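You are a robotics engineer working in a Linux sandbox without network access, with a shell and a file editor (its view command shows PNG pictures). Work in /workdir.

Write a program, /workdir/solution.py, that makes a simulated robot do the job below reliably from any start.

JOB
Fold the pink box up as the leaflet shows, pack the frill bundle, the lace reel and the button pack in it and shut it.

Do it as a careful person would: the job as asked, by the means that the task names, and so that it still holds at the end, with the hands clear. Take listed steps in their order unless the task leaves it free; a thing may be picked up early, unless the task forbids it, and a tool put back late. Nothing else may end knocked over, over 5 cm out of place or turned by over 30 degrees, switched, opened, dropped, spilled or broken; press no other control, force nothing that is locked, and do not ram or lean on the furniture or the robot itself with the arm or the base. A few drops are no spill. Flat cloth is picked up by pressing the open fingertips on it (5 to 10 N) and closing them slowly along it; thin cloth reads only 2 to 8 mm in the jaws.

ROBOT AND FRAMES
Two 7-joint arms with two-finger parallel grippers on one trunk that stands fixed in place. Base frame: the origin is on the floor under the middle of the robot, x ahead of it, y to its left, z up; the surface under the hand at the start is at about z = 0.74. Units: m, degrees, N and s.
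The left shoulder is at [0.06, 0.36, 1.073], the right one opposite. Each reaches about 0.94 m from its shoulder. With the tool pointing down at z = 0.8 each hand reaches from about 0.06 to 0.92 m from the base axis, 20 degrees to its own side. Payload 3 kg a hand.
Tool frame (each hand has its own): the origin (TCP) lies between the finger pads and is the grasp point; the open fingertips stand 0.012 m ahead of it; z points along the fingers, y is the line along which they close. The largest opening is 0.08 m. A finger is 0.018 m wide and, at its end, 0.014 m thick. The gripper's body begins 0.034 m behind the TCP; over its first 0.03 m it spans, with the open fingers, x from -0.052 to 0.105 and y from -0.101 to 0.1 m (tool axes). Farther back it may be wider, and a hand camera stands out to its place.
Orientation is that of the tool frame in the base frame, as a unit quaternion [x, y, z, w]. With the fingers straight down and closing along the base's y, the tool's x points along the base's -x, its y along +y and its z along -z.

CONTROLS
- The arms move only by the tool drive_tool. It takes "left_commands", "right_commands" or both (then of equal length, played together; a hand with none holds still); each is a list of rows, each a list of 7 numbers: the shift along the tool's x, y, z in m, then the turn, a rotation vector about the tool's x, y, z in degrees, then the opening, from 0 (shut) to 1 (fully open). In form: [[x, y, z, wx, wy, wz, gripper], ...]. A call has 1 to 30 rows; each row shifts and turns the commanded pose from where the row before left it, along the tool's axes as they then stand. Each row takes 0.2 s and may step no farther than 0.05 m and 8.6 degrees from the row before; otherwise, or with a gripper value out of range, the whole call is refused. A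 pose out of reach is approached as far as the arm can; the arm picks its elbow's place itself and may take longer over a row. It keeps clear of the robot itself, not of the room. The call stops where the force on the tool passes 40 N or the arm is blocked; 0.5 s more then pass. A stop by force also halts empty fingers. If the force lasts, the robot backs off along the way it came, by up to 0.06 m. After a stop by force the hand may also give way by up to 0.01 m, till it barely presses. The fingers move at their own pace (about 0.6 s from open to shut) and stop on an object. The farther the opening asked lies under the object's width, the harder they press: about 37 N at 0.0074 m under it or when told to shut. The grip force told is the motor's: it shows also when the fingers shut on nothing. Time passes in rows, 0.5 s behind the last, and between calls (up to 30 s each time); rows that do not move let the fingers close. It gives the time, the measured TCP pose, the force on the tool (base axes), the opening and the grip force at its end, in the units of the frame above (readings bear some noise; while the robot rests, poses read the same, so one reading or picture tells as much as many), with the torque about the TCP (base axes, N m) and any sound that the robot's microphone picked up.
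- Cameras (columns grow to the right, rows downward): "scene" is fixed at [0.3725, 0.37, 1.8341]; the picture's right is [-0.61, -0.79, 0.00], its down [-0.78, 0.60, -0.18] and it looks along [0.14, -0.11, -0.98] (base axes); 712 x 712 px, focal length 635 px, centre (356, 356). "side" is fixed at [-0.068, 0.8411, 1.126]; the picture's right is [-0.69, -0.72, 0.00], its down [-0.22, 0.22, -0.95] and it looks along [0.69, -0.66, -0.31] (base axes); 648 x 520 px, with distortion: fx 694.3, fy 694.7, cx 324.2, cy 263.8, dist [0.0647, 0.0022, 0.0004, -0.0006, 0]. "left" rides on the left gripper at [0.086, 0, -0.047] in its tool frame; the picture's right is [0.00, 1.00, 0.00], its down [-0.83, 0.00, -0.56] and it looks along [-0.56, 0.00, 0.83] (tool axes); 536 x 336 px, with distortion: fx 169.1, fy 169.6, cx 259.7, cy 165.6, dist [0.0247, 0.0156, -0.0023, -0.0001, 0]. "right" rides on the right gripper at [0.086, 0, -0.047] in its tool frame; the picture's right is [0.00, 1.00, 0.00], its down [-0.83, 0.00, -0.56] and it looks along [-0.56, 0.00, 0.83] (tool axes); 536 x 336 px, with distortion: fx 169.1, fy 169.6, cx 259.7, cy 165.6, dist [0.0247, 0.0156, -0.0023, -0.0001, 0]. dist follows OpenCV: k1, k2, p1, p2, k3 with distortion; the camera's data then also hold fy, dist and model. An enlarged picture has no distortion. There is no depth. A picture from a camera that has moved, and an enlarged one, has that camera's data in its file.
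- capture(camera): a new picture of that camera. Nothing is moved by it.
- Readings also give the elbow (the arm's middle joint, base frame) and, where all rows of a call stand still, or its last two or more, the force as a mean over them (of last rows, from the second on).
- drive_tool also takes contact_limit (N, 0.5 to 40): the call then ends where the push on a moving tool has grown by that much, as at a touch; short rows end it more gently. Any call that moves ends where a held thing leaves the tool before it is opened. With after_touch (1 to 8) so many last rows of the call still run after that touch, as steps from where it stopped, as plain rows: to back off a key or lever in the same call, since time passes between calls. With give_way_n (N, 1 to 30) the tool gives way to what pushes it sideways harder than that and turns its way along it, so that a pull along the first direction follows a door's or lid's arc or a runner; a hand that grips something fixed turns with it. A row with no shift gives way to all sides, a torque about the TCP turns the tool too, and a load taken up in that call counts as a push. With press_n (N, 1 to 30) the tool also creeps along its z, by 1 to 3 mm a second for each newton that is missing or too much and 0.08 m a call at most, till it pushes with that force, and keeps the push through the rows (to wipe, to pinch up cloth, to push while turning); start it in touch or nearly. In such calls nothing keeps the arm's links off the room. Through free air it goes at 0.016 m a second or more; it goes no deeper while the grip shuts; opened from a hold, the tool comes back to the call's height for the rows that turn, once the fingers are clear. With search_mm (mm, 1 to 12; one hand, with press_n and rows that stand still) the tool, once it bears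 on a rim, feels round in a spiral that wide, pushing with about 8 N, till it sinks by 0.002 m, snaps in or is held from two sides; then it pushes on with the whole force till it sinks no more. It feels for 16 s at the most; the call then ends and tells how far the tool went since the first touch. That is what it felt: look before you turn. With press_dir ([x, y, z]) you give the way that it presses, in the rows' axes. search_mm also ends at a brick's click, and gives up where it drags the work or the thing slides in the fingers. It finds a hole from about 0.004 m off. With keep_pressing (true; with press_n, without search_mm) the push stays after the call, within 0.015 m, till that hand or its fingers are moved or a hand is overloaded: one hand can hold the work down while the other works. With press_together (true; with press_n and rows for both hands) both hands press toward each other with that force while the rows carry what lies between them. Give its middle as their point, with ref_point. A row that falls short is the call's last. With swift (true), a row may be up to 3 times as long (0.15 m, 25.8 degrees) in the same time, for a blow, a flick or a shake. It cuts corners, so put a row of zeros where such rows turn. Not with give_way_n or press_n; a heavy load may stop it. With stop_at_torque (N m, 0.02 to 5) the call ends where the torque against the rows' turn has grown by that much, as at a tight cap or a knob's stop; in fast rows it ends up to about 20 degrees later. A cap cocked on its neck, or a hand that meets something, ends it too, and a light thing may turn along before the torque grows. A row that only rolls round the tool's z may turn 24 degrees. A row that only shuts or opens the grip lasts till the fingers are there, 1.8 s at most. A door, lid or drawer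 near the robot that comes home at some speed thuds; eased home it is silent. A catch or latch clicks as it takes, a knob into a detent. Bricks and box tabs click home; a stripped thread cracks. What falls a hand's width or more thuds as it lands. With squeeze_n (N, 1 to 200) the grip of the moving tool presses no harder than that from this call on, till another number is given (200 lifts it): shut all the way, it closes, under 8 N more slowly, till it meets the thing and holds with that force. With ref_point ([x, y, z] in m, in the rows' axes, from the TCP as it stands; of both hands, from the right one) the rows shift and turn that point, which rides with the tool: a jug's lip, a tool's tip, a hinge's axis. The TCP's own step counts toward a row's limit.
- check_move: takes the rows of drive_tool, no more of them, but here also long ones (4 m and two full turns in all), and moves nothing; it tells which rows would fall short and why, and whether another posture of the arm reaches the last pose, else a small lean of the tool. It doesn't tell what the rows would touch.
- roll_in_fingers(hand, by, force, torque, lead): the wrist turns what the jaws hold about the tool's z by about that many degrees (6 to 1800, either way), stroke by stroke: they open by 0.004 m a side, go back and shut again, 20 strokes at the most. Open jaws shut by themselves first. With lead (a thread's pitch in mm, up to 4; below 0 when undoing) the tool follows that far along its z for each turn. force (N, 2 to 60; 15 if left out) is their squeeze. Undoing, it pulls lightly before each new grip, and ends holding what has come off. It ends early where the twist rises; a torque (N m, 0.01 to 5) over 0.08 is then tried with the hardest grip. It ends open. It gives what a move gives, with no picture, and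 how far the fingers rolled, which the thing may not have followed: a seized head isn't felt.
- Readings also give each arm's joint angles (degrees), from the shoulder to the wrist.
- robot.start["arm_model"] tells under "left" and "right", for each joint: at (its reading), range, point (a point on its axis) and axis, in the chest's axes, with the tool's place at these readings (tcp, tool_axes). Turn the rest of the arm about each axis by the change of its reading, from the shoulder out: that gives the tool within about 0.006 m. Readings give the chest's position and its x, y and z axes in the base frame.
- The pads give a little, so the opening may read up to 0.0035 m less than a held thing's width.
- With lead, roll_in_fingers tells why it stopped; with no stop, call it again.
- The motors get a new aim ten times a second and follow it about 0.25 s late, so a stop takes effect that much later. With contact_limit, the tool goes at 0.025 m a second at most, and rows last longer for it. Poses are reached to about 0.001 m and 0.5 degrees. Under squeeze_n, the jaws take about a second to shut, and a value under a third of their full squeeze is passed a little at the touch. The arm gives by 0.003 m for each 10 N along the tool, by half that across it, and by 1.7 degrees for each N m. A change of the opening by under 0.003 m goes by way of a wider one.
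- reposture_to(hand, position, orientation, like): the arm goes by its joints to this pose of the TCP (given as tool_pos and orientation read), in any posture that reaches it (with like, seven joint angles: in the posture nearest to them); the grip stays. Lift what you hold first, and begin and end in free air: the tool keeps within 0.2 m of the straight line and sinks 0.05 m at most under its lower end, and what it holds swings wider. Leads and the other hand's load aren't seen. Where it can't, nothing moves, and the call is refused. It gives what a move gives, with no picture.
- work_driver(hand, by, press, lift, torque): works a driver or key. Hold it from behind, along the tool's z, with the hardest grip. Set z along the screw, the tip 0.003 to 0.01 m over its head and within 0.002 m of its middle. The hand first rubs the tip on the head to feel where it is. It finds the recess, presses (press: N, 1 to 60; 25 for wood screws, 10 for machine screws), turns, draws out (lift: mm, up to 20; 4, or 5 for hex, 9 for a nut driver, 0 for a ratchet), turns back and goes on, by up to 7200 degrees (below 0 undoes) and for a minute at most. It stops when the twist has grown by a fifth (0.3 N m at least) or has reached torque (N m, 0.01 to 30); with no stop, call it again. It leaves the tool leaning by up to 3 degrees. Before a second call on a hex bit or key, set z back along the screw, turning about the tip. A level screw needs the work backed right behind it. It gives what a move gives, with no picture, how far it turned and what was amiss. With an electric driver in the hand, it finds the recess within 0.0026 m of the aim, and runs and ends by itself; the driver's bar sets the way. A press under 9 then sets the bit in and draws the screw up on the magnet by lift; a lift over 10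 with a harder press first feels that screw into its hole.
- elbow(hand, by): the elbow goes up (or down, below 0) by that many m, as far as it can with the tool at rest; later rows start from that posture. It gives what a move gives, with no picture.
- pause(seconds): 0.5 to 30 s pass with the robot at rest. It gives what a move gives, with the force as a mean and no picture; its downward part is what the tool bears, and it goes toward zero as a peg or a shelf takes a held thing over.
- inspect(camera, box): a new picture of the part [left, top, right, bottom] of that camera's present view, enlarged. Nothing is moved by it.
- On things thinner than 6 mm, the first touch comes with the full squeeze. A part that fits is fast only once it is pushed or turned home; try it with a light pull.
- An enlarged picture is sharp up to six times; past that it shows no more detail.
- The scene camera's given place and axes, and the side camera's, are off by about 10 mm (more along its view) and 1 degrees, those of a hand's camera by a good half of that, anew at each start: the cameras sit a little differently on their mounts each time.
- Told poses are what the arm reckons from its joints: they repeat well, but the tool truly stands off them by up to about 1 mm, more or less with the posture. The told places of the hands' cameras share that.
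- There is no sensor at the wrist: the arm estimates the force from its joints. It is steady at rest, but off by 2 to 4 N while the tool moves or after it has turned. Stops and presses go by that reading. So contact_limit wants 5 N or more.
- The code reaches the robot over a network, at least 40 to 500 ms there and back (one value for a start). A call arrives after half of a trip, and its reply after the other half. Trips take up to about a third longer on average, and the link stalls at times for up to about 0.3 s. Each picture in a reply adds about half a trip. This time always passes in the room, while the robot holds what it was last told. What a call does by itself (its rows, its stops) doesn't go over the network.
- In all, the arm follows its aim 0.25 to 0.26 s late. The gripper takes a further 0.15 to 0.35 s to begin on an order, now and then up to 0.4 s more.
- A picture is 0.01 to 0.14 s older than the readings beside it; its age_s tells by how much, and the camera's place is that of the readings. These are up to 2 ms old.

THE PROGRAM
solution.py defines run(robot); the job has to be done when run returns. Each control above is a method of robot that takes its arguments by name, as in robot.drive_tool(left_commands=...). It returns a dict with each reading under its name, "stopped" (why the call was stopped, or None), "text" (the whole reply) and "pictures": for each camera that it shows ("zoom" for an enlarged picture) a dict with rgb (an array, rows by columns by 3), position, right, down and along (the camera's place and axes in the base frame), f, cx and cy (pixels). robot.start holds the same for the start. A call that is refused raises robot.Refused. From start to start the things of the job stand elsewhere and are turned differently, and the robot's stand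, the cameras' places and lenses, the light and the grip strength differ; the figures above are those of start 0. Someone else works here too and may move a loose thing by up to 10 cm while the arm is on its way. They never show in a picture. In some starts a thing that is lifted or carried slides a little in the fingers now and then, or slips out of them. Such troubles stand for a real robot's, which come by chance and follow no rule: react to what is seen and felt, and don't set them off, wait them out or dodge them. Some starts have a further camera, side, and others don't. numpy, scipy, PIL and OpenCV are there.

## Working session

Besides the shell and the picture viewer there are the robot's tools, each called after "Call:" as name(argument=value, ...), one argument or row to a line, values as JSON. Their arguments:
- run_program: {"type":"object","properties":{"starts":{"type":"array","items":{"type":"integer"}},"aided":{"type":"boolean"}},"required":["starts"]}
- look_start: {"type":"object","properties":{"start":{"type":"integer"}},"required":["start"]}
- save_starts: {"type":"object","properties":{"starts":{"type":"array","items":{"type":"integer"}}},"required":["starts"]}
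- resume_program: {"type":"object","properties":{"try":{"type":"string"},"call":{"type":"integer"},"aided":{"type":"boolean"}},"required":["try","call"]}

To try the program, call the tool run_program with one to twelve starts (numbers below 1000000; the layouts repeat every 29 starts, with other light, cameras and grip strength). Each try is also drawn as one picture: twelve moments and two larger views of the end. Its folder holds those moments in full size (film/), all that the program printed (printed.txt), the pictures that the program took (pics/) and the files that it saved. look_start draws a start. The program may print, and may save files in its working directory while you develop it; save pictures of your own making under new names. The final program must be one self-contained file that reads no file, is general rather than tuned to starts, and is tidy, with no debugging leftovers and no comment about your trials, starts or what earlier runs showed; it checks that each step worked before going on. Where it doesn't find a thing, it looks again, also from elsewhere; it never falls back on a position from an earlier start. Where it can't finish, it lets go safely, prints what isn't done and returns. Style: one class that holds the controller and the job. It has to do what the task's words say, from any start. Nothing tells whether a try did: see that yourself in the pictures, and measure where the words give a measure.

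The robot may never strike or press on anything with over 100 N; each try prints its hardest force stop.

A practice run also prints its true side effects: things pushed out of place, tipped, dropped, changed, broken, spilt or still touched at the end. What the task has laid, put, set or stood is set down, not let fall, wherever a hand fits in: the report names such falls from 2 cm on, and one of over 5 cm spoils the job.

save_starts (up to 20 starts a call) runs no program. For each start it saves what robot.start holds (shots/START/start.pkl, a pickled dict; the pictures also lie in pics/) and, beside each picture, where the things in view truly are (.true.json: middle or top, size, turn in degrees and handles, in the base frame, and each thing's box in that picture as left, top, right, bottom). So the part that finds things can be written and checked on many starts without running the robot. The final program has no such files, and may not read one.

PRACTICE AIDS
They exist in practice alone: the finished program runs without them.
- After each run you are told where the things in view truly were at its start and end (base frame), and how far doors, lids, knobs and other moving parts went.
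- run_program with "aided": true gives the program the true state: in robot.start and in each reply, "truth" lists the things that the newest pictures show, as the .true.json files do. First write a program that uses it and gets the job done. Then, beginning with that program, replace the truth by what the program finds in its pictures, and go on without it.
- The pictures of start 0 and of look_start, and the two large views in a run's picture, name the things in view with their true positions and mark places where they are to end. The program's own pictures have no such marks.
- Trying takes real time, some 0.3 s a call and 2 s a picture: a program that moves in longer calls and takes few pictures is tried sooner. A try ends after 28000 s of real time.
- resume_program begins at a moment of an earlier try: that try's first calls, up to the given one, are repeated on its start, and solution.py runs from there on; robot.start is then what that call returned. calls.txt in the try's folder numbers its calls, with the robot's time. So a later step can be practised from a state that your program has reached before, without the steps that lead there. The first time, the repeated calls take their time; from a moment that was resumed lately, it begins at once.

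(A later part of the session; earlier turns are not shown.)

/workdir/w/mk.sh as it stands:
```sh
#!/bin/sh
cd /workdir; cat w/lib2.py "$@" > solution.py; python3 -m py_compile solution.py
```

View /workdir/w/m121.png

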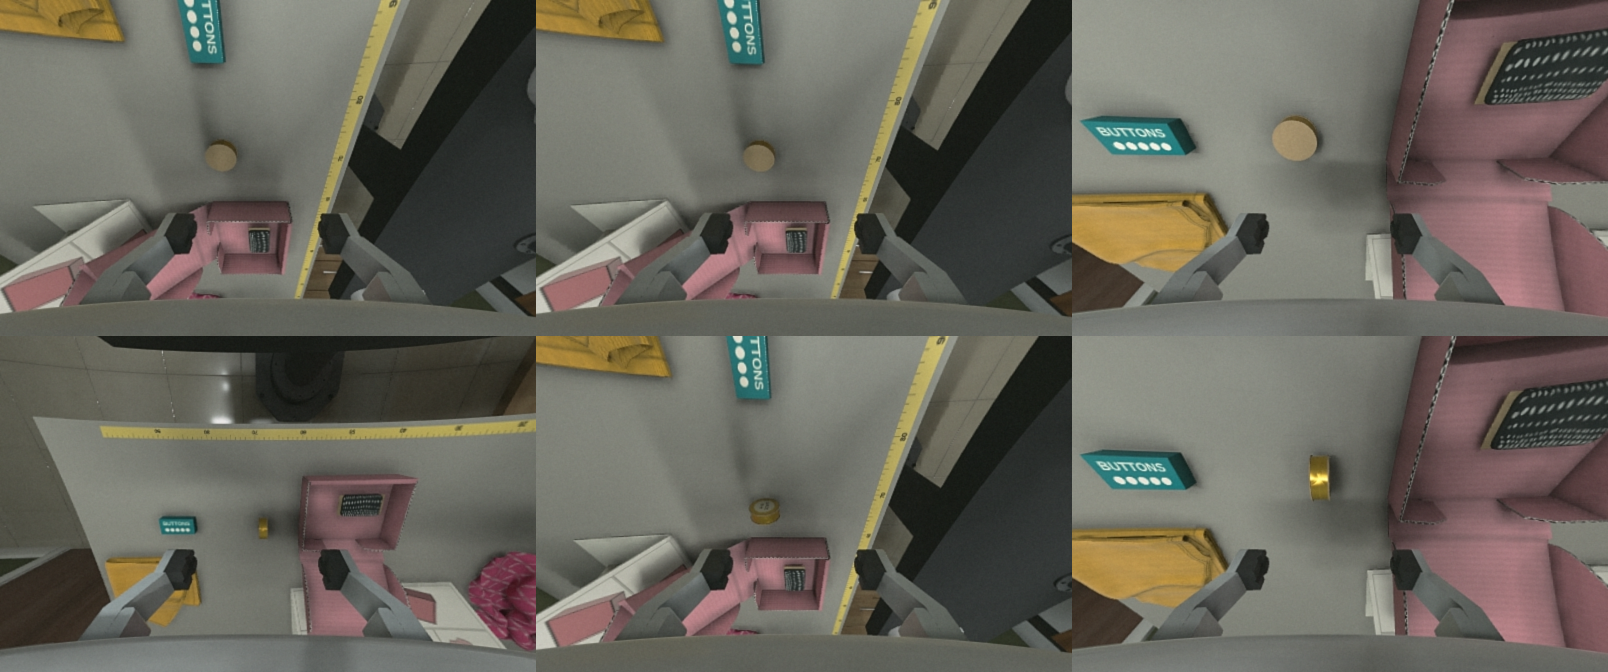

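```bash
cd /workdir; ls f w | head -100; wc -l f/*.py; cat f/e_items.py
```

```text
f:
a2_model.py
a_head.py
air.py
ang.py
b_motion.py
c_vision.py
d_survey.py
data.py
dev.py
dry.py
e.py
e_items.py
ed.py
f_fold.py
fin.sh
g_lid.py
g_z.py
m1.py
m2.py
m3.py
m4.py
mk.sh
names.py
off.py
old_fold.txt
old_fold2.txt
p1.py
t1.py
t10.py
t11.py
t12.py
t13.py
t14.py
t15.py
t16.py
t17.py
t18.py
t2.py
t3.py
t4.py
t5.py
t6.py
t7.py
t8.py
t9.py

w:
blank.png
close.py
close2.py
close3.py
e1.py
e10.py
e11.py
e12.py
e13.py
e14.py
e15.py
e16.py
e17.py
e2.py
e3.py
e4.py
e5.py
e6.py
e7.py
e8.py
e9.py
f_bak1
f_bak2
f_bak3
f_bak4
final_v1.py
flap.py
front.py
g_lid_soft.py
geo.py
ik.py
kin.py
leaf.png
lg.py
lib.py
lib2.py
lid.py
lim.py
m0.png
m1.png
m1017.png
m121.png
m2.png
mk.sh
mont.py
pf.py
rect.npy
rect.png
rect.py
top.py
tr.py
v.png
    82 f/a2_model.py
    72 f/a_head.py
    33 f/air.py
     9 f/ang.py
   220 f/b_motion.py
   289 f/c_vision.py
   108 f/d_survey.py
    11 f/data.py
   107 f/dev.py
    51 f/dry.py
    38 f/e.py
   125 f/e_items.py
     4 f/ed.py
   218 f/f_fold.py
   248 f/g_lid.py
    58 f/g_z.py
     2 f/m1.py
    12 f/m2.py
    13 f/m3.py
    21 f/m4.py
    14 f/names.py
    33 f/off.py
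    22 f/p1.py
    15 f/t1.py
    18 f/t10.py
     9 f/t11.py
    19 f/t12.py
    31 f/t13.py
    35 f/t14.py
     8 f/t15.py
    32 f/t16.py
    13 f/t17.py
    22 f/t18.py
    26 f/t2.py
    27 f/t3.py
    20 f/t4.py
    13 f/t5.py
    16 f/t6.py
    13 f/t7.py
    17 f/t8.py
    11 f/t9.py
  2135 total

    # ---------------------------------------------------------------- carrying the items

    @staticmethod
    def hover(place, camera, height, gap=None, lean=(0, 0)):
        """Fingertips over a place on the table, the hand camera toward a heading; they lean that way and across it."""
        level = lean[0] * heading(camera) + lean[1] * heading(camera + 90)
        tip = vec(place[0], place[1], TABLE + height)
        return tool_pose(tip, vec(*np.radians(level), -1), vec(*heading(camera), 0), gap)

    def arm_for(self, name):
        return FRONT if self.items[name][1] * self.side_of(FRONT) > 0 else LID

    def easy_heading(self, arm, camera):
        """Of a heading for the hand camera and its opposite, the one that suits the arm's wrist."""
        easy = 170 if self.hand[arm] == 'left' else 220
        return easy + wrap(camera - easy, 180)

    def others(self, name):
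        return np.any([self.item_cells(other) for other in ITEMS if other != name], axis=0)

    def grasp_heading(self, name):
        """Where the hand camera is to point so that the jaws close across the item with room for the fingers."""
        place, (length, width) = self.items[name], ITEMS[name]
        if length != width:
            return self.easy_heading(self.arm_for(name), place[2])
        room = np.minimum(self.clearance(self.others(name)), self.clearance(~self.bare & self.table) + 5)
        fingers = oblong(2 * HALF_PAD, 110)
        return max((self.easy_heading(self.arm_for(name), camera) for camera in (180, 210, 150, 240, 120, 270)),
                   key=lambda camera: room[self.footprint(fingers, (*place[:2], camera))].min(initial=15))

    def grasp_lean(self, name, camera):
        """How the fingers have to lean for an item that is very near the shoulder or very far from it."""
        inward = vec(*SHOULDER) * (1, self.side_of(self.arm_for(name))) - self.items[name][:2]
        distance = np.linalg.norm(inward)
        lean = np.interp(distance, (240, NEAREST - 1, NEAREST, FARTHEST, FARTHEST + 1, 810), (25, 5, 0, 0, -5, -20))
        return np.clip(lean * vec(heading(camera), heading(camera + 90)) @ inward / distance, (-25, -8), (25, 8))

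    def close_in(self, name):
        """Brings the open fingers just over an item, looking again on the way down, and follows it if it moves."""
        height = 130
        for _ in range(10):
            arm, place, camera = self.arm_for(name), self.items[name], self.grasp_heading(name)
            pose = self.hover(place, camera, height, 80, self.grasp_lean(name, camera))
            self.move(arm, *self.lifted(arm, height), pose, still=3, step=40, slack=40)
            found = self.find_item(name, [self.take(self.hand[arm])], self.spots_around(place, height, 7))
            if found is None and height == 130:
                self.seek(name)
                continue
            steady = found is not None and np.linalg.norm(found[:2] - place[:2]) < (20 if height == 130 else 8)
            if found is not None:
                self.items[name] = found
            if steady and height < 130 and arm == self.arm_for(name):
                return arm
            height = 62 if steady and arm == self.arm_for(name) else 130
        raise RuntimeError(f'the {name} does not lie where it is seen')

    def pick(self, name):
        """Takes an item in the nearer hand and lifts it a little; returns the arm."""
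        arm, width = self.close_in(name), ITEMS[name][1]
        place, camera = self.items[name], self.grasp_heading(name)
        self.lean = self.grasp_lean(name, camera)
        self.move(arm, self.shifted(arm, gap=min(80, width + 26)), self.holding(place, camera, 60))
        self.move(arm, self.holding(place, camera, GRASP_HEIGHT), contact_limit=8)
        if self.tip(arm)[2] > GRASP_HEIGHT + 5:
            raise RuntimeError(f'a finger came down on the {name}')
        self.grip(arm, width - 14, width + 5, squeeze_n=25)
        self.held = arm, name, place, camera
        self.move(arm, self.holding(place, camera, 42), step=15, slack=15)
        self.check_hold(arm, name)
        return arm

    def holding(self, place, camera, height):
        """The hand over a place, leaning as it did for its last grasp."""
        return self.hover(place, camera, height, lean=self.lean)

    def check_hold(self, arm, name):
        if self.gap(arm) < ITEMS[name][1] - 16:
            self.items[name] = vec(*self.measured(self.hand[arm])[0][:2], self.items[name][2])
            raise RuntimeError(f'the {name} slipped from the fingers')

    def set_down(self, arm, name, place, camera, floor=0):
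        """Lowers the held item till it rests on a floor that high, and lets go of it."""
        self.check_hold(arm, name)
        self.move(arm, self.holding(place, camera, floor + GRASP_HEIGHT - 1), contact_limit=8)
        if self.tip(arm)[2] > floor + GRASP_HEIGHT + 11:
            raise RuntimeError(f'the {name} met something as it was lowered')
        self.items[name], self.held = vec(place[0], place[1], camera), None
        self.move(arm, self.shifted(arm, gap=self.gap(arm) + 9), still=3, squeeze_n=200)
        self.move(arm, self.holding(place, camera, 130), step=15, still=3, slack=40)

    def put_back(self):
        """Sets an item that is still in the fingers down where it was taken from."""
        arm, name, place, camera = self.held
        self.check_hold(arm, name)
        height = max(self.tip(arm)[2], 42 if self.tip(arm)[2] < 50 else 80)
        self.move(arm, *self.lifted(arm, height), self.holding(place, camera, height), step=25, swing=6)
        self.set_down(arm, name, place, camera)

    def free_spot(self, name, zone):
        """The x, y and yaw, outside the zone and on the item's side, that is near and has the most room."""
        side, (length, width) = np.sign(self.items[name][1]), ITEMS[name]
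        others = self.others(name)
        reach = np.linalg.norm(MAP[..., :2] - (SHOULDER[0], side * SHOULDER[1]), axis=2)
        distance = np.linalg.norm(MAP[..., :2] - self.items[name][:2], axis=2)
        best = np.inf, None
        for yaw, order in ((0, 1), (90, -1)):
            def lack(blocked, wanted, fingers=0):
                size = np.round(vec(length, width + 2 * fingers)[::order] / CELL).astype(int)
                return np.maximum(wanted - ndimage.minimum_filter(self.clearance(blocked), size), 0)

            cost = (distance + 20 * lack(zone, 20) + 300 * lack(zone, 5)
                    + 8 * lack(others, 50) + 1000 * lack(others, 5, 25) + 1000 * lack(~self.bare, 10, 25)
                    + 3 * lack(~self.bare, 60) + 4 * np.maximum(np.abs(reach - 500) - 130, 0)
                    + 1e5 * ((MAP[..., 1] * side < 0) | (reach < NEAREST + 20) | (reach > FARTHEST - 20)))
            if cost.min() < best[0]:
                best = cost.min(), vec(*MAP.reshape(-1, 3)[cost.argmin(), :2], yaw)
        return best[1]

    def set_aside(self, arm, name, zone):
        """Sets the held item down outside the zone."""
        spot = self.free_spot(name, zone)
        camera = self.easy_heading(arm, spot[2])
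        self.move(arm, self.holding(spot, camera, 42), step=25, swing=6)
        self.set_down(arm, name, spot, camera)
```

```bash
cd /workdir; cat f/g_lid.py; cat f/g_z.py; cat f/m4.py; cat f/mk.sh f/fin.sh
```

```text
    # ---------------------------------------------------------------- back wall, flap and wings

    def fold_back_and_flap(self):
        """Tips the box to pinch the lid's flap, raises the back wall by it, and then bends the flap over.

        The box is held down and the lid drawn taut, so that the back wall's crease bends and not the lid's.
        """
        def at(back, lid, angle, gap=None, away=14):
            y, z = on_lid(back, lid, 153) + away * heading(angle)
            return self.pose((30, y, z), -vec(0, *heading(angle)), gap=gap)

        def tipped(pose, part=1):
            return self.pitched(pose, 10 * part, (0, -83, 0))

        first, lid, flap = map(self.angle, ('back wall', 'lid', 'flap'))
        if flap > 50:
            return
        self.grip_side(FRONT, FAR, -48, 26)
        hold, parts = self.on_side(FRONT, FAR, 90, 36, -48, 26), np.linspace(0, 1, 6)[1:]
        if first + lid > 18:
            slope = max(first + lid + flap, 35)
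            self.move(LID, at(first, lid, slope, 72, 90))
            self.move(LID, at(first, lid, slope), step=15)
            self.grip(LID, 1, 6)
        else:
            self.move(FRONT, tipped(hold), swing=3)
            self.move(LID, tipped(at(18, 0, 45, 72, 90)), tipped(at(first - 4.5, lid, 35 + flap, 72, 60)))
            self.move(LID, tipped(at(first - 4.5, lid, 35 + flap)), step=15)
            self.grip(LID, 1, 6)
            rising = (at(first - 4.5 + (25 - first) * part, 5 * part, 45 + (flap - 10) * (1 - part), away=14 + 4 * part)
                      for part in parts)
            self.move_both([tipped(hold, 1 - part) for part in parts], list(map(tipped, rising, 1 - parts)))
        self.move(FRONT, tipped(hold, -0.6), swing=2)
        self.move(LID, *(at(back, 5, np.interp(back, (25, 40, 84), (45, 48, 90)), away=20)
                         for back in np.linspace(max(first, 25), 84, 13)), slack=40)
        self.wait(3)
        self.move(LID, *(at(back, back / 10, 100, away=14 + back / 16) for back in np.linspace(76, 0, 13)))
        self.move(LID, at(0, 0, 104), at(0, 0, 108))
        self.wait(6)
        self.move(LID, *(at(back, 0, angle) for back, angle in zip(np.linspace(0, 12, 6), np.linspace(100, 76, 6))))
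        self.move(LID, self.shifted(LID, gap=30), still=3)
        self.move(LID, at(12, 0, 76, away=110))
        self.let_go(FRONT)
        self.expect({'back wall': 11, 'lid': 3, 'flap': 60})
        self.look('back wall', 'lid', 'flap')
        if self.angle('flap') < 35:
            raise RuntimeError('the flap did not stay folded')

    def raise_back_wall(self):
        """Stands back wall and lid up again by pushing under the lid's end; the two creases share the bend."""
        def at(back, clear=0, rise=0):
            lid = 0.6 * back + 3
            crease, lean = on_lid(back, lid, 0), np.interp(back + lid, (10, 30, 60, 105), (24, 40, 40, 22))
            lap = np.interp(back + lid, (3, 11, 35, 60), (-10, 0, 10, 22))
            return self.behind(crease + leading_corner(back + lid, lean, 153, lap) + (clear, rise), lean, 0, FINGER)

        first = np.clip(0.7 * self.angle('back wall') + 0.5 * self.angle('lid') - 2, 0, 40)
        self.grip_side(FRONT, FAR, -48, 30)
        self.move(LID, at(first, 80, 70), at(first, 35), step=30)
        self.move(LID, at(first, 3), step=8)
        self.move(LID, *map(at, np.linspace(first + 2, 66, 20)), slack=40)
        self.wait(6)
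        self.move(LID, *map(at, np.linspace(60, 25, 8)), at(18, 20), at(18, 70))
        self.move(LID, *self.aloft(LID))
        self.let_go(FRONT)
        self.expect({'back wall': 36, 'lid': 8, 'flap': 62})
        self.look('back wall', 'lid')
        if self.angle('back wall') + self.angle('lid') < 28:
            raise RuntimeError('the back wall did not stay up')

    def behind(self, corner, lean, gap, offset, x=-10):
        """Fingers that lean back over the lid, their middle that far behind a corner given as (Y, Z)."""
        return self.pose((x, *corner + offset * heading(-lean)), vec(0, -sin(lean), -cos(lean)), gap=gap)

    # ---------------------------------------------------------------- packing

    def in_box(self, x, y, angle):
        """The base frame's x, y and yaw of a place in the box."""
        along = self.axes @ vec(*heading(angle), 0)
        return vec(*(self.origin + self.axes @ vec(x, y, 0))[:2], np.degrees(np.arctan2(along[1], along[0])))

    def inside(self):
        """The map's cells within the box, clear of where the wings and the flap come down."""
        return self.footprint([self.in_box(x, y, 0)[:2] for x, y in mirrored([(97, -68), (97, 82)])], np.zeros(3))

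    def from_box(self, name):
        """An item's X and Y in the box frame."""
        return (self.axes.T @ (vec(*self.items[name][:2], TABLE) - self.origin))[:2]

    def draw_box(self, arm):
        """Takes the box by its front wall and draws it a little toward this arm's side, where it then stays."""
        def at(height):
            return self.pose((arm * 20, -78, height), camera=arm * EX, gap=44)

        goal = self.places['packing']
        goal[1] = np.clip(self.place[1] + 70 * self.side_of(arm), -140, 140)
        self.move(arm, at(130), at(75))
        self.move(arm, at(36), step=15)
        self.grip(arm, 5, 14)
        self.carry([arm], vec(*goal[:2], self.place[2]))
        self.let_go(arm)
        self.look()

    def clear_wall(self, name):
        """Lays an item flat that has fallen at a side wall, where it may lean or stand on its edge.

        The box is drawn away from it; then the shut fingers stroke inward over the wall, and outward over the table.
        """
        def at(out, height):
            return self.pose((arm * (101.5 + out), np.clip(y, -50, 45), height), camera=-EY, gap=0)

        x, y = self.from_box(name)
        arm = int(np.sign(x))
        self.draw_box(-arm)
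        self.move(arm, at(45, 130), at(45, 90))
        self.move(arm, at(45, 61), at(-20, 61), at(-20, 33), contact_limit=8)
        if self.tip(arm)[2] < 58:
            self.move(arm, at(-60, self.tip(arm)[2]), step=4)
        self.move(arm, *self.lifted(arm, 90), at(50, 90), step=20)
        self.move(arm, at(50, 31), at(125, 31), contact_limit=8)
        self.look()

    def pack(self, name):
        """Carries an item low to the box's side, finds the box once more, and sets the item down in it.

        An item that has slipped into the box is taken up again, or left there if the fingers cannot get at it.
        """
        x, y = self.from_box(name)
        if abs(abs(x) - 101.5) < ITEMS[name][0] / 2 + 15 and abs(y) < 110:
            self.clear_wall(name)
        try:
            arm = self.pick(name)
        except RuntimeError:
            if self.held or self.inside()[self.item_cells(name)].mean() < 0.6:
                raise
            self.withdraw()
            self.look()
            return
        if self.lean.any():
            self.set_aside(arm, name, self.work_zone())
            return self.pack(name)
        beside = self.in_box(arm * 200, *PACKED[name][1:])
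        camera = self.easy_heading(arm, beside[2])
        self.move(-arm, *self.lookout(-arm))
        if arm * self.from_box(name)[0] > 200:
            self.move(arm, self.hover(beside, camera, 42), step=25, swing=6)
        if not self.find_box([self.take(self.hand[-arm])], ()):
            raise RuntimeError('the box is not where it was')
        goal = self.in_box(*PACKED[name])
        camera += wrap(goal[2] - camera, 180)
        self.move(arm, *self.lifted(arm, 80), self.hover(goal, camera, 80), step=25, swing=6)
        self.set_down(arm, name, goal, camera, 2 * HALF_CARD)
        found = self.find_item(name, [self.take(self.hand[arm])], self.spots_around(goal, 35, 7))
        self.look()
        if found is None:
            raise RuntimeError(f'the {name} is not seen in the box')
        self.items[name] = found
        if not self.inside()[self.item_cells(name)].all():
            raise RuntimeError(f'the {name} lies in the way of the lid')

    # ---------------------------------------------------------------- shutting

    def before(self, y, z):
        """Open fingers that lean back over the front wall, their upper corners at (Y, Z)."""
        return self.pose((0, *vec(y, z) - HALF_PAD * heading(35)), vec(0, sin(35), -cos(35)), -EY, 70)

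    def at_lid(self, angles, along, lean, gap, corner, out=0):
        """Fingers with one of their corners on the lid: -2 and -1 are the rear finger's, 1 and 2 the front one's."""
        offset = np.sign(corner) * (gap / 2 + FINGER * (abs(corner) - 1))
        return self.behind(on_lid(*angles, along, HALF_CARD + out), lean, gap, offset)

    def stand_lid(self, first):
        """Pushes the lid past upright by its end, and walks down it from the rear finger to the front one."""
        def astride(angles, out=0, away=0):
            slope = angles.sum()
            return self.at_lid(angles, 125 + away, min(58, 150 - slope), np.interp(slope, (94, 110), (78, 50)), -1, out)

        self.move(LID, astride(first, 10, 60))
        self.move(LID, astride(first, 10), step=15)
        self.move(LID, *map(astride, np.linspace(first, UPRIGHT, 14)), step=15, slack=15)
        self.move(LID, self.at_lid(UPRIGHT, 125, 64, 50, -1), self.at_lid(UPRIGHT, 111, 76, 50, -2), step=10, swing=6)
        self.move(LID, *(self.at_lid(UPRIGHT, 105, 76, gap, -2) for gap in (50, 40, 30, 20, 10, 4)),
                  self.at_lid(UPRIGHT, 65, 76, 4, -2), step=10)
        self.move(LID, self.at_lid(UPRIGHT, 65, 64, 4, -2),
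                  *(self.at_lid(UPRIGHT, 97, 62 - gap / 4, gap, 2) for gap in range(4, 69, 8)), step=10, swing=4)

    def lower_lid(self):
        """Brings the lid down over the box; the other hand clamps the front wall till the flap comes near."""
        def pushing(angles, along=112, out=0):
            return self.at_lid(angles, along, np.interp(sum(angles), (90, 158), (49, 18)), 68, 2, out)

        def clamping(back, height):
            return self.pose((0, -83 - back, height), vec(0, 1, -1), -EY, 70)

        angles = vec(self.angle('back wall'), self.angle('lid'))
        clamped = angles.sum() < 130
        if clamped:
            self.move(FRONT, clamping(50, 140), clamping(0, 68), step=30)
            self.move(FRONT, clamping(0, 50), step=2)
        if angles.sum() < 92:
            self.stand_lid(angles)
            angles = UPRIGHT
        else:
            self.move(LID, pushing(angles, out=80))
            self.move(LID, pushing(angles, out=10), step=10)
        if clamped:
            self.move(LID, *map(pushing, np.linspace(angles, (90, 52), 10)), step=10, slack=15)
            self.move(FRONT, clamping(8, 60), step=4, again=2)
            angles = 90, 52
        self.move(FRONT, self.before(-160, 80), step=35)
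        self.move(LID, *map(pushing, np.linspace(angles, (90, 68), 7)), pushing((90, 68), 74), step=10)

    def tuck_flap(self):
        """One hand steers the lid by its rear corner while the other guides the flap into the box."""
        def astride(slope):
            rear = vec(83.3, 42)
            spans = [on_lid(90, 90 - slope, along, HALF_CARD) - rear for along in np.arange(40, 80, 0.2)]
            span = min(spans, key=lambda each: abs(np.linalg.norm(each) - 68))
            return self.behind(rear + (8, 0), np.degrees(np.arctan2(span[1], -span[0])), 68, -34)

        self.move(LID, astride(21), step=10, swing=4)
        for deeper in (0, 3, 6):
            self.move(FRONT, self.before(-133, 104 + deeper), step=20)
            self.move(FRONT, *map(self.before, (-103, -91, -79, -61 + deeper), vec(104, 98, 90, 85) + deeper), step=5)
            self.move_both(list(map(self.before, vec(-61, -62, -63, -64, -66, -69) + deeper, (82, 77, 72, 69, 69, 69))),
                           list(map(astride, (19, 17, 15, 13, 11, 9))))
            if self.force(LID)[2] < 8:
                self.move(FRONT, self.before(-88, 72), self.before(-113, 110), step=15)
                return self.move(LID, *map(astride, (6, 4, 2, 0)))
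            self.move(LID, *map(astride, (13, 17, 21)))
            self.move(FRONT, self.before(-133, 69), step=10)
        raise RuntimeError('the flap did not go into the box')

    def shut(self):
        if self.angle('back wall') + self.angle('lid') < 160:
            self.lower_lid()
            self.tuck_flap()
        self.move(FRONT, self.before(-48, 100), self.before(-48, 85), step=15)
        self.move(FRONT, self.before(-48, 65), step=3)
        self.wait(8)
        self.move(LID, self.shifted(LID, (0, 5, 3)), self.shifted(LID, (0, 20, 60)), step=10)
        self.move(FRONT, self.before(-48, 80), self.before(-103, 150), step=15)
        self.wait(5)
        self.expect({'back wall': 88, 'lid': 92, 'flap': 88})
        self.look('back wall', 'lid')
        if self.angle('back wall') + self.angle('lid') < 174:
            raise RuntimeError('the lid did not stay shut')

    # ---------------------------------------------------------------- the job

    def prepare(self):
        self.map_table(self.survey())
        self.plan_places()

    def steps(self):
        """The job's parts in the leaflet's order: what each achieves, where the box lies for it, and the call."""
        raising = self.lift_edge, self.fold_up
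        return [('finding the box and the items', None, self.prepare), ('making room', None, self.clear_way),
                *(('the side walls', 'walls', step, 'side', side) for step in raising for side in SIDES),
                *(('the ears', 'walls', self.fold_ear, side, end) for side in SIDES for end in (LID, FRONT)),
                ('the front wall', 'walls', self.roll_front), ('the flap', 'lid', self.fold_back_and_flap),
                *(('the wings', 'lid', step, 'wing', side) for step in raising for side in SIDES),
                ('the back wall', 'lid', self.raise_back_wall),
                *((f'packing the {name}', 'packing', self.pack, name) for name in ITEMS),
                ('shutting the lid', 'walls', self.shut)]

    def attempt(self, place, step, *arguments):
        """Runs a step with the box at its place, and again from a fresh look if it fails."""
        for number in range(1, TRIES + 1):
            try:
                if number > 1:
                    self.recover()
                    self.unwind()
                    if self.places:
                        self.look(*CREASES)
                if place:
                    self.bring_to(place)
                return step(*arguments)
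            except self.troubles as trouble:
                if number == TRIES:
                    raise
                print(f'Trying again, as {trouble}.')

    def recover(self):
        """Sets down what is held and frees both hands."""
        self.aim = {hand: self.measured(hand) for hand in HANDS}
        if self.held:
            try:
                self.put_back()
            except self.troubles as trouble:
                print(f'Nothing was put back, as {trouble}.')
            self.held = None
        self.withdraw()

    def run(self):
        steps = self.steps()
        for index, (_, *call) in enumerate(steps):
            try:
                self.attempt(*call)
            except self.troubles as trouble:
                self.recover()
                left = ', '.join(dict.fromkeys(step[0] for step in steps[index:]))
                print(f'Stopped, as {trouble}. Not done: {left}.')
                return
        print('The box is folded, packed and shut.')
class Drop(Dev):
    drops={}
    def item(s,name,tag):
        s.robot.capture(camera='scene'); T=s.robot.T[name]; p=s.axes.T@(np.multiply(T['centre'],1000)-s.origin)
        print(f"  {name[:5]} {tag} {p} tilt {T.get('tilt')} yaw {wrap(T['yaw']-s.place[2],180):.0f}",'' if name in s.robot.fresh else 'stale')
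    def move(s,arm,*path,**kw):
        if s.held and s.held[1] in s.drops and s.tag=='pack' and abs(path[-1][0][2]-TABLE-92)<0.5:
            name=s.held[1]; d=s.drops.pop(name); pos,ax,_=path[-1]; q=s.in_box(arm*(101.5-d),PACKED[name][1],0)
            super().move(arm,*path[:-1],(vec(*q[:2],pos[2]),ax,None),**kw)
            super().move(arm,s.shifted(arm,gap=80),still=5); super().move(arm,s.shifted(arm,(0,0,50)))
            super().move(arm,s.shifted(arm,gap=0)); s.dropped=name
            raise RuntimeError(f'dropped {d}')
        super().move(arm,*path,**kw)
    def look(s,*l):
        v=super().look(*l)
        if getattr(s,'dropped',0): s.item(s.dropped,'look')
        return v
    def pack(s,name):
        super().pack(name); s.dropped=None
def run(robot):
    d=Drop(robot,STATE); d.drops=dict(zip(ITEMS,DROPS)); d.play(FIRST,20)
#!/bin/sh
# usage: f/mk.sh main.py [run_prefix step]
cd /workdir; cat f/a_head.py f/a2_model.py f/b_motion.py f/c_vision.py f/d_survey.py f/e_items.py f/f_fold.py $(ls f/g_*.py 2>/dev/null) f/dev.py > solution.py
if [ -n "$2" ]; then python3 - "$2" "$3" >> solution.py <<'P'
import sys,glob,pickle,base64
r=sorted(glob.glob('/workdir/runs/%s*'%sys.argv[1]))[0]; k=sys.argv[2]; k=int(k) if k.isdigit() else k
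S=pickle.load(open(r+'/snaps.pkl','rb')); n,s=S[k]; n+=len(open(r+'/calls.txt').read().strip().split('\n'))-S['end'] if 'end' in S else 0
print('STATE=%r'%base64.b64encode(s)); print(r,'call',n,file=sys.stderr)
P
else echo "STATE=None" >> solution.py; fi
echo "FIRST=${3:-0}" >> solution.py; cat $1 >> solution.py; python3 -m py_compile solution.py
python3 f/names.py
#!/bin/sh
cd /workdir; cat f/a_head.py f/a2_model.py > solution.py; echo >> solution.py
cat f/b_motion.py f/c_vision.py f/d_survey.py f/e_items.py f/f_fold.py f/g_lid.py f/g_z.py >> solution.py
printf '\n\ndef run(robot):\n    BoxPacker(robot).run()\n' >> solution.py
python3 -m py_compile solution.py; python3 f/names.py
```

```bash
cd /workdir; cat f/a_head.py f/c_vision.py
```

```text
"""Folds the pink mailer box, packs frill bundle, lace reel and button pack in it and shuts it.

Lengths are in mm and angles in degrees. Poses of the fingertips are given in the box frame: its
origin lies on the table under the middle of the box's base, X points toward the robot, Y toward
the lid and Z up. The arm at the front wall's end is FRONT, the one at the lid's end is LID.
"""
import re

import cv2
import numpy as np
from scipy import ndimage
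from scipy.spatial.transform import Rotation

EX, EY, EZ = np.eye(3)
ARMS = FRONT, LID = -1, 1
SIDES = FAR, NEAR = -1, 1
HANDS = ('left', 'right')
TABLE = 740.0       # height of the table's top
TIP = 12.0          # from the TCP to the fingertips
FINGER = 14.0       # a fingertip's thickness
HALF_PAD = 9.0      # half a fingertip's width
HALF_CARD = 1.33    # half the card's thickness
UPRIGHT = 90, 26    # the angles of back wall and lid when the lid has just passed upright
TRIES = 5           # for each step of the job


def sin(angle):
    return np.sin(np.radians(angle))


def cos(angle):
    return np.cos(np.radians(angle))


def vec(*values):
    return np.array(values, float)


def turn(rotation_vector):
    return Rotation.from_rotvec(rotation_vector, degrees=True).as_matrix()


def turn_between(first, second):
    return Rotation.from_matrix(first.T @ second).as_rotvec(degrees=True)


def wrap(angle, period=360.0):
    return (angle + period / 2) % period - period / 2


def tool_pose(tip, along, camera, gap=None):
    """TCP, tool axes and opening for fingertips at tip that point along, the hand camera on the given side."""
    z = along / np.linalg.norm(along)
    x = camera - z * (camera @ z)
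    x = x / np.linalg.norm(x)
    return tip - TIP * z, np.column_stack([x, np.cross(z, x), z]), gap


def heading(angle):
    return vec(cos(angle), sin(angle))


def underside(angle):
    """The outer normal of a panel that has been raised by angle, as (out, up)."""
    return vec(sin(angle), -cos(angle))


def leading_corner(angle, lean, length, lap):
    """Where, as (out, up) from the crease, the corner of a leaning finger is that pushes a panel from outside."""
    edge = length * heading(angle) + HALF_CARD * underside(angle)
    return edge - lap * (vec(sin(lean), cos(lean)) if angle + lean < 90 else heading(angle))


    # ---------------------------------------------------------------- pictures

    def take(self, camera):
        picture = self.robot.capture(camera=camera)['pictures'][camera]
        view = {'camera': camera, 'position': vec(*picture['position']) * 1000,
                'axes': vec(picture['right'], picture['down'], picture['along']),
                'focal': vec(picture['f'], picture.get('fy', picture['f'])),
                'centre': vec(picture['cx'], picture['cy']) - 0.5, 'dist': picture.get('dist', [0] * 5)}
        if camera in HANDS:
            position, axes = self.measured(camera)
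            view['position'] = position + axes @ HAND_CAMERA
        rgb = cv2.GaussianBlur(picture['rgb'].astype(np.float32), (0, 0), 0.7) + 1
        if camera not in self.white:
            self.white[camera] = self.table_colour(view, rgb)
        view['rgb'] = rgb / self.white[camera]
        if camera in HANDS:
            view['rgb'][self.own_fingers(view, rgb.shape[:2])] = np.nan
        return view

    def table_colour(self, view, rgb):
        spots = self.project(view, MAP[::2, ::2]).reshape(-1, 2)
        colours = np.column_stack([self.sample(rgb[..., channel], spots) for channel in range(3)])
        colours = colours[np.isfinite(colours[:, 0])]
        grey = colours[np.ptp(colours, axis=1) < 0.2 * colours.max(axis=1)]
        return np.median(grey[grey[:, 1] >= np.median(grey[:, 1]) * 0.8], axis=0).astype(np.float32)

    def own_fingers(self, view, size):
        """The part of a hand camera's picture that the gripper itself fills."""
        position, axes = self.measured(view['camera'])
        half = self.reading[view['camera'] + '_finger_gap'] * 500
        parts = [[(x * wide, side * (half + y), z) for x in (-1, 1) for wide, y, z in
                  ((12, -4, 15), (12, 18, 15), (14, 31, -20), (14, 31, -36), (14, -4, -36))] for side in (-1, 1)]
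        parts.append([(x, y, -31) for x in (-30, 30) for y in (-75, 75)] + [(0, y, -60) for y in (-75, 75)])
        mask = np.zeros(size, np.uint8)
        for corners in parts:
            pixels = self.project(view, position + vec(*corners) @ axes.T)
            cv2.fillConvexPoly(mask, cv2.convexHull(pixels.astype(np.int32)), 1)
        return ndimage.binary_dilation(mask, iterations=7)

    def project(self, view, points, mount=None):
        """Pixels of base-frame points; mount is the camera's shift and turn from where it is said to be."""
        mount = self.mounts[view['camera']] if mount is None else mount
        local = ((points - view['position']) @ view['axes'].T - mount[:3]) @ turn(mount[3:])
        x, y = np.moveaxis(np.clip(local[..., :2] / np.maximum(local[..., 2:], 1), -2.5, 2.5), -1, 0)
        k1, k2, p1, p2, k3 = view['dist']
        r2 = x * x + y * y
        scale = 1 + r2 * (k1 + r2 * (k2 + r2 * k3)) + 2 * (p1 * y + p2 * x)
        return np.stack([x * scale + p2 * r2, y * scale + p1 * r2], axis=-1) * view['focal'] + view['centre']

    @staticmethod
    def sample(image, pixels):
        return ndimage.map_coordinates(image, [pixels[..., 1], pixels[..., 0]], order=1, cval=np.nan)

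    @staticmethod
    def likeness(view, thing):
        """From 0 to 1, how much each pixel has the thing's colour; NaN where the gripper hides the view."""
        if thing not in view:
            red, green, blue = np.moveaxis(view['rgb'], -1, 0)
            total = red + green + blue
            if thing == BOX:
                pink = (red - 2 * green + blue) / total / 0.14
                value = np.minimum(pink, 5 - 2 * pink)
            elif thing == 'lace reel':
                value = (np.minimum(red, green) - blue) / total / 0.11 - 0.2
            elif thing == 'button pack':
                value = (np.minimum(green, blue) - red) / total / 0.2
                value = np.maximum(value, ndimage.binary_fill_holes(value > 0.7))
            else:
                bright, height = np.nan_to_num(total, nan=3), view['position'][2] - TABLE
                size, darkest_shade = int(max(5, 1300 / height)) | 1, np.interp(height, (120, 300), (0.5, 0.66))
                ground, dots = ndimage.grey_opening(bright, size), ndimage.grey_closing(bright, size)
                around = ndimage.uniform_filter(ndimage.grey_closing(ground, 111), 31)
                tint = np.maximum(red - blue, blue - red - 0.06 * total).clip(0) / total
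                value = np.minimum((darkest_shade - (2 * ground - dots) / around) / 0.25, 1.2) - 14 * tint
            view[thing] = np.clip(value, 0, 1)
        return view[thing]

    # ---------------------------------------------------------------- finding things

    def frames(self, thing, state):
        """Axes and origin of each plate of a thing whose state is x, y, yaw and its creases' angles."""
        axes = turn(EZ * state[2]) @ self.handedness()
        if thing != BOX:
            return axes[None], vec(state[0], state[1], TABLE)[None]
        placed = {'base': (axes, vec(state[0], state[1], TABLE + HALF_CARD))}
        for name, bend in zip(CREASES, turn(CREASE_AXES * state[3:, None])):
            parent, crease = PANELS[name][0], vec(*PANELS[name][1], 0)
            axes, origin = placed[parent]
            placed[name] = axes @ bend, origin + axes @ (crease - bend @ crease)
        return tuple(np.array(part) for part in zip(*placed.values()))

    def rims(self, thing, state, view):
        """Points along the edges of the thing's coloured faces: in their plates' axes, and the plate of each."""
        if thing != BOX:
            loops = [np.insert(spaced(rim, 4), 2, height, axis=1) for height, rim in ITEM_RIMS[thing].items()]
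            plates = [0] * len(loops)
        else:
            axes, origins = self.frames(thing, state)
            facing = np.sign(np.sum((view['position'] - origins) * axes[:, :, 2], axis=1))
            loops = [np.insert(rim, 2, face * depth, axis=1)
                     for rim, face in zip(PANEL_RIMS, facing) for depth in (0, HALF_CARD)]
            plates = np.arange(len(loops)) // 2
        tangents = np.vstack([np.roll(loop, -1, axis=0) - loop for loop in loops])
        return np.vstack(loops) + tangents / 2, tangents, np.repeat(plates, [len(loop) for loop in loops])

    def placed(self, thing, state, points, plates):
        axes, origins = self.frames(thing, state)
        return np.einsum('nij,nj->ni', axes[plates], points) + origins[plates]

    def silhouette(self, thing, state, view):
        """The thing's mask in a view, three times enlarged."""
        points, tangents, plates = self.rims(thing, state, view)
        pixels = self.project(view, self.placed(thing, state, points - tangents / 2, plates))
        mask = np.zeros(np.multiply(view['rgb'].shape[:2], 3), np.uint8)
        for plate in np.unique(plates):
            hull = cv2.convexHull(np.round((pixels[plates == plate] * 3 + 1) * 8).astype(np.int32))
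            cv2.fillConvexPoly(mask, hull, 1, shift=3)
        return mask

    def contour(self, thing, state, view, reach):
        """Points of the thing's outline in a view, their outward normals, and where the picture has that edge."""
        points, tangents, plates = self.rims(thing, state, view)
        pixels = self.project(view, self.placed(thing, state, points, plates))
        ahead = self.project(view, self.placed(thing, state, points + tangents / 2, plates)) - pixels
        length = np.linalg.norm(ahead, axis=1)
        normals = ahead[:, ::-1] * (1, -1) / (length[:, None] + 1e-9)
        across = pixels[:, None] + normals[:, None] * vec(-2.5, -0.8, 0.8, 2.5)[:, None]
        mask = self.silhouette(thing, state, view)
        covered = ndimage.map_coordinates(mask, (across * 3 + 1).T[::-1], order=0, cval=1).T
        outward = (covered == (1, 1, 0, 0)).all(axis=1) * 1 - (covered == (0, 0, 1, 1)).all(axis=1)
        normals *= outward[:, None]
        offsets = np.arange(-reach - 1.5, reach + 1.6, 0.5)
        profile = self.sample(self.likeness(view, thing), pixels[:, None] + normals[:, None] * offsets[:, None])
        keep = (outward != 0) & (length > 0.2) & np.isfinite(profile).all(axis=1)
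        drop, offsets = (profile[keep, :-6] - profile[keep, 6:]), offsets[3:-3]
        best = np.argmax(drop * (1 - 0.4 * (offsets / reach) ** 2), axis=1)
        weight = np.maximum(drop - 0.6 * drop[np.arange(len(drop)), best, None], 0)
        weight *= np.abs(offsets - offsets[best, None]) < 2.1
        shift = np.where(drop[np.arange(len(drop)), best] > 0.3, weight @ offsets / (weight.sum(axis=1) + 1e-9), np.nan)
        return points[keep], plates[keep], normals[keep], pixels[keep] + normals[keep] * shift[:, None], shift

    def fit(self, thing, state, spread, views, cameras=(), reaches=(9, 6, 4, 3, 3)):
        """Fits a state, known to about spread, to the thing's outline; the named cameras' mounts are fitted too.

        Returns the state and the share of the outline that the pictures bear out.
        """
        size = len(state)
        prior = np.concatenate([state, *(self.mounts[camera] for camera in cameras)])
        spread = np.concatenate([spread, *(MOUNT_SPREAD * (1 if camera in HANDS else 2) for camera in cameras)])
        values = prior.copy()

        def misfit(values, matches):
            mounts = dict(zip(cameras, values[size:].reshape(-1, 6)))
            axes, origins = self.frames(thing, values[:size])
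            parts = []
            for view, (points, plates, normals, seen) in zip(views, matches):
                world = np.einsum('nij,nj->ni', axes[plates], points) + origins[plates]
                parts.append(np.sum((self.project(view, world, mounts.get(view['camera'])) - seen) * normals, axis=1))
            return np.concatenate(parts)

        for reach in reaches:
            contours = [self.contour(thing, values[:size], view, reach) for view in views]
            matches = [[part[np.isfinite(found[-1])] for part in found[:-1]] for found in contours]
            for _ in range(2):
                errors = misfit(values, matches)
                nudged = [misfit(values + step, matches) for step in np.diag(spread / 100)]
                slopes = 100 * (np.column_stack(nudged) - errors[:, None])
                weights = 1 / (1 + (errors / (reach / 3)) ** 2) ** 2 / (reach / 3) ** 2
                change = np.linalg.solve(slopes.T * weights @ slopes + np.eye(len(values)),
                                         (prior - values) / spread - slopes.T * weights @ errors)
                values = values + change * spread
            self.mounts.update(zip(cameras, values[size:].reshape(-1, 6)))
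        return values[:size], self.borne_out(thing, values[:size], views)

    def borne_out(self, thing, state, views):
        shifts = np.concatenate([self.contour(thing, state, view, 4)[-1] for view in views])
        return np.sum(np.abs(shifts) < 2) / max(len(shifts), 30)

    def search(self, thing, state, views, spots, yaws):
        """The spot and yaw at which the thing's colour is on it and not around it, and how well (up to 1)."""
        home = np.concatenate([(0, 0, 0), state[3:]])
        if thing == BOX:
            points, _, plates = self.rims(thing, state, views[0])
            rim = self.placed(thing, home, points, plates)
            middles = np.array([rim[plates == plate].mean(axis=0) for plate in np.unique(plates)])
            inside = (rim + 0.3 * (middles[plates] - rim))[::23]
            hull = rim[cv2.convexHull(rim[:, :2].astype(np.float32), returnPoints=False)[:, 0]]
            outside = np.insert(spaced(hull[:, :2] + 25 * np.sign(hull[:, :2]), 60), 2, TABLE, axis=1)
        else:
            rim = spaced(ITEM_RIMS[thing][ITEM_HEIGHT], 25)[::2 if thing == 'lace reel' else 1]
            inside = np.insert(rim * (1 - 8 / np.ptp(rim, axis=0)), 2, TABLE + ITEM_HEIGHT, axis=1)
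            outside = np.insert(rim * (1 + 30 / np.ptp(rim, axis=0)), 2, TABLE + ITEM_HEIGHT / 2, axis=1)
            if thing == 'lace reel':
                outside = np.vstack([outside[::3], inside * (0.4, 0.4, 1)])
        best = state, -np.inf
        for yaw in yaws:
            world = np.vstack([inside, outside]) @ turn(EZ * yaw).T + np.insert(spots, 2, 0, axis=1)[:, None]
            total, count = 0, 0.1
            for view in views:
                seen = self.sample(self.likeness(view, thing), self.project(view, world))
                on, around = seen[:, :len(inside)], seen[:, len(inside):]
                known = np.isfinite(on).mean(axis=1) * np.isfinite(around).mean(axis=1)
                known *= self.steepness(view, world[:, 0]) ** 3
                inner, square, outer = (np.nansum(part, axis=1) / (np.isfinite(part).sum(axis=1) + 1e-6)
                                        for part in (on, on ** 2, around))
                patchy = np.sqrt(np.abs(square - inner ** 2))
                total, count = total + known * (inner - outer - patchy / 2), count + known
            scores = total / count
            if scores.max() > best[1]:
                best = np.concatenate([spots[scores.argmax()], [yaw], state[3:]]), scores.max()
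        return best

    @staticmethod
    def steepness(view, points):
        return (view['position'][2] - points[..., 2]) / np.linalg.norm(view['position'] - points, axis=-1)

    @staticmethod
    def spots_around(place, reach, spacing):
        offsets = np.arange(-reach, reach + 1, spacing)
        return np.stack(np.meshgrid(place[0] + offsets, place[1] + offsets), axis=-1).reshape(-1, 2)

    def find_item(self, name, views, spots):
        """The item's x, y and yaw if it shows at one of the spots, else None."""
        yaws = [0] if name == 'lace reel' else range(0, 180, 20)
        state, _ = self.search(name, np.zeros(3), views, spots, yaws)
        yaws = [0] if name == 'lace reel' else state[2] + np.arange(-16, 17, 4)
        state, score = self.search(name, state, views, self.spots_around(state, 12, 2), yaws)
        if score < 0.3:
            return None
        fits = [self.fit(name, state + (*along * heading(state[2]), 0), vec(3, 3, 4), views, reaches=(5, 4, 3))
                for along in (0, -7, 7, -14, 14)]
        return max(fits, key=lambda found: found[1])[0]

    def overlap(self, state, views):
        """The pink pixels within the box's silhouette, less the others."""
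        return sum(np.nansum((2 * self.likeness(view, BOX) - 1) * self.silhouette(BOX, state, view)[1::3, 1::3])
                   for view in views)

    def find_box(self, views, loose):
        """Fits the box to the views, trying out the loose creases' angles; True if the pictures bear it out."""
        spread = np.concatenate([(10, 10, 4), [10 if name in loose else 3 for name in CREASES]])
        fits = [self.fit(BOX, self.box, spread, views)]
        if fits[0][1] < 0.8:
            state, _ = self.search(BOX, self.box, views, self.spots_around(self.box, 126, 7),
                                   self.box[2] + np.arange(-30, 31, 3))
            fits.append(self.fit(BOX, state, spread, views, reaches=(12, 9, 6, 4, 3)))
        state = max(fits, key=lambda found: found[1])[0]
        for name in loose:
            index = 3 + CREASES.index(name)
            angles = state[index], *range(0, 111, 10)
            guesses = [np.where(np.arange(len(state)) == index, angle, state) for angle in angles]
            gains = vec(*(self.overlap(guess, views) for guess in guesses))
            gains[0] += 60
            state = guesses[gains.argmax()]
        fits.append(self.fit(BOX, state, spread, views, reaches=(6, 4, 3)))
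        state, share = max(fits, key=lambda found: found[1])
        if share > 0.6:
            self.box = state
            self.set_frame(state[:3])
        return share > 0.6

    def angle(self, crease):
        return self.box[3 + CREASES.index(crease)]

    def expect(self, angles):
        for crease, angle in angles.items():
            self.box[3 + CREASES.index(crease)] = angle

    def lookout(self, arm, near=0, rise=0):
        """The path to where a hand's camera has the box in view from the arm's own side."""
        if abs(self.axes[0, 1]) > 0.7:
            pose = self.pose((arm * 280, -20 - near, 190 + rise), camera=arm * EX, gap=80)
        elif arm == LID and self.angle('back wall') > 15:
            pose = self.pose((near, 330, 230 + rise), camera=EY, gap=80)
        else:
            pose = self.pose((near, 35 + arm * 225, 200 + rise), camera=arm * EY, gap=80)
        return self.lifted(arm, 130) + [pose]

    def look(self, *loose):
        """Lifts the hands and puts the box frame on the box as it now stands; loose creases may have any angle."""
        for near, rise in ((0, 0), (-50, 60), (50, 110)):
            self.move_pair(lambda arm: self.lookout(arm, near, rise), still=3)
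            self.settle()
            views = [self.take(hand) for hand in HANDS]
            if self.find_box(views, loose):
                return views
            loose = CREASES
        raise RuntimeError('the box was not made out')
```

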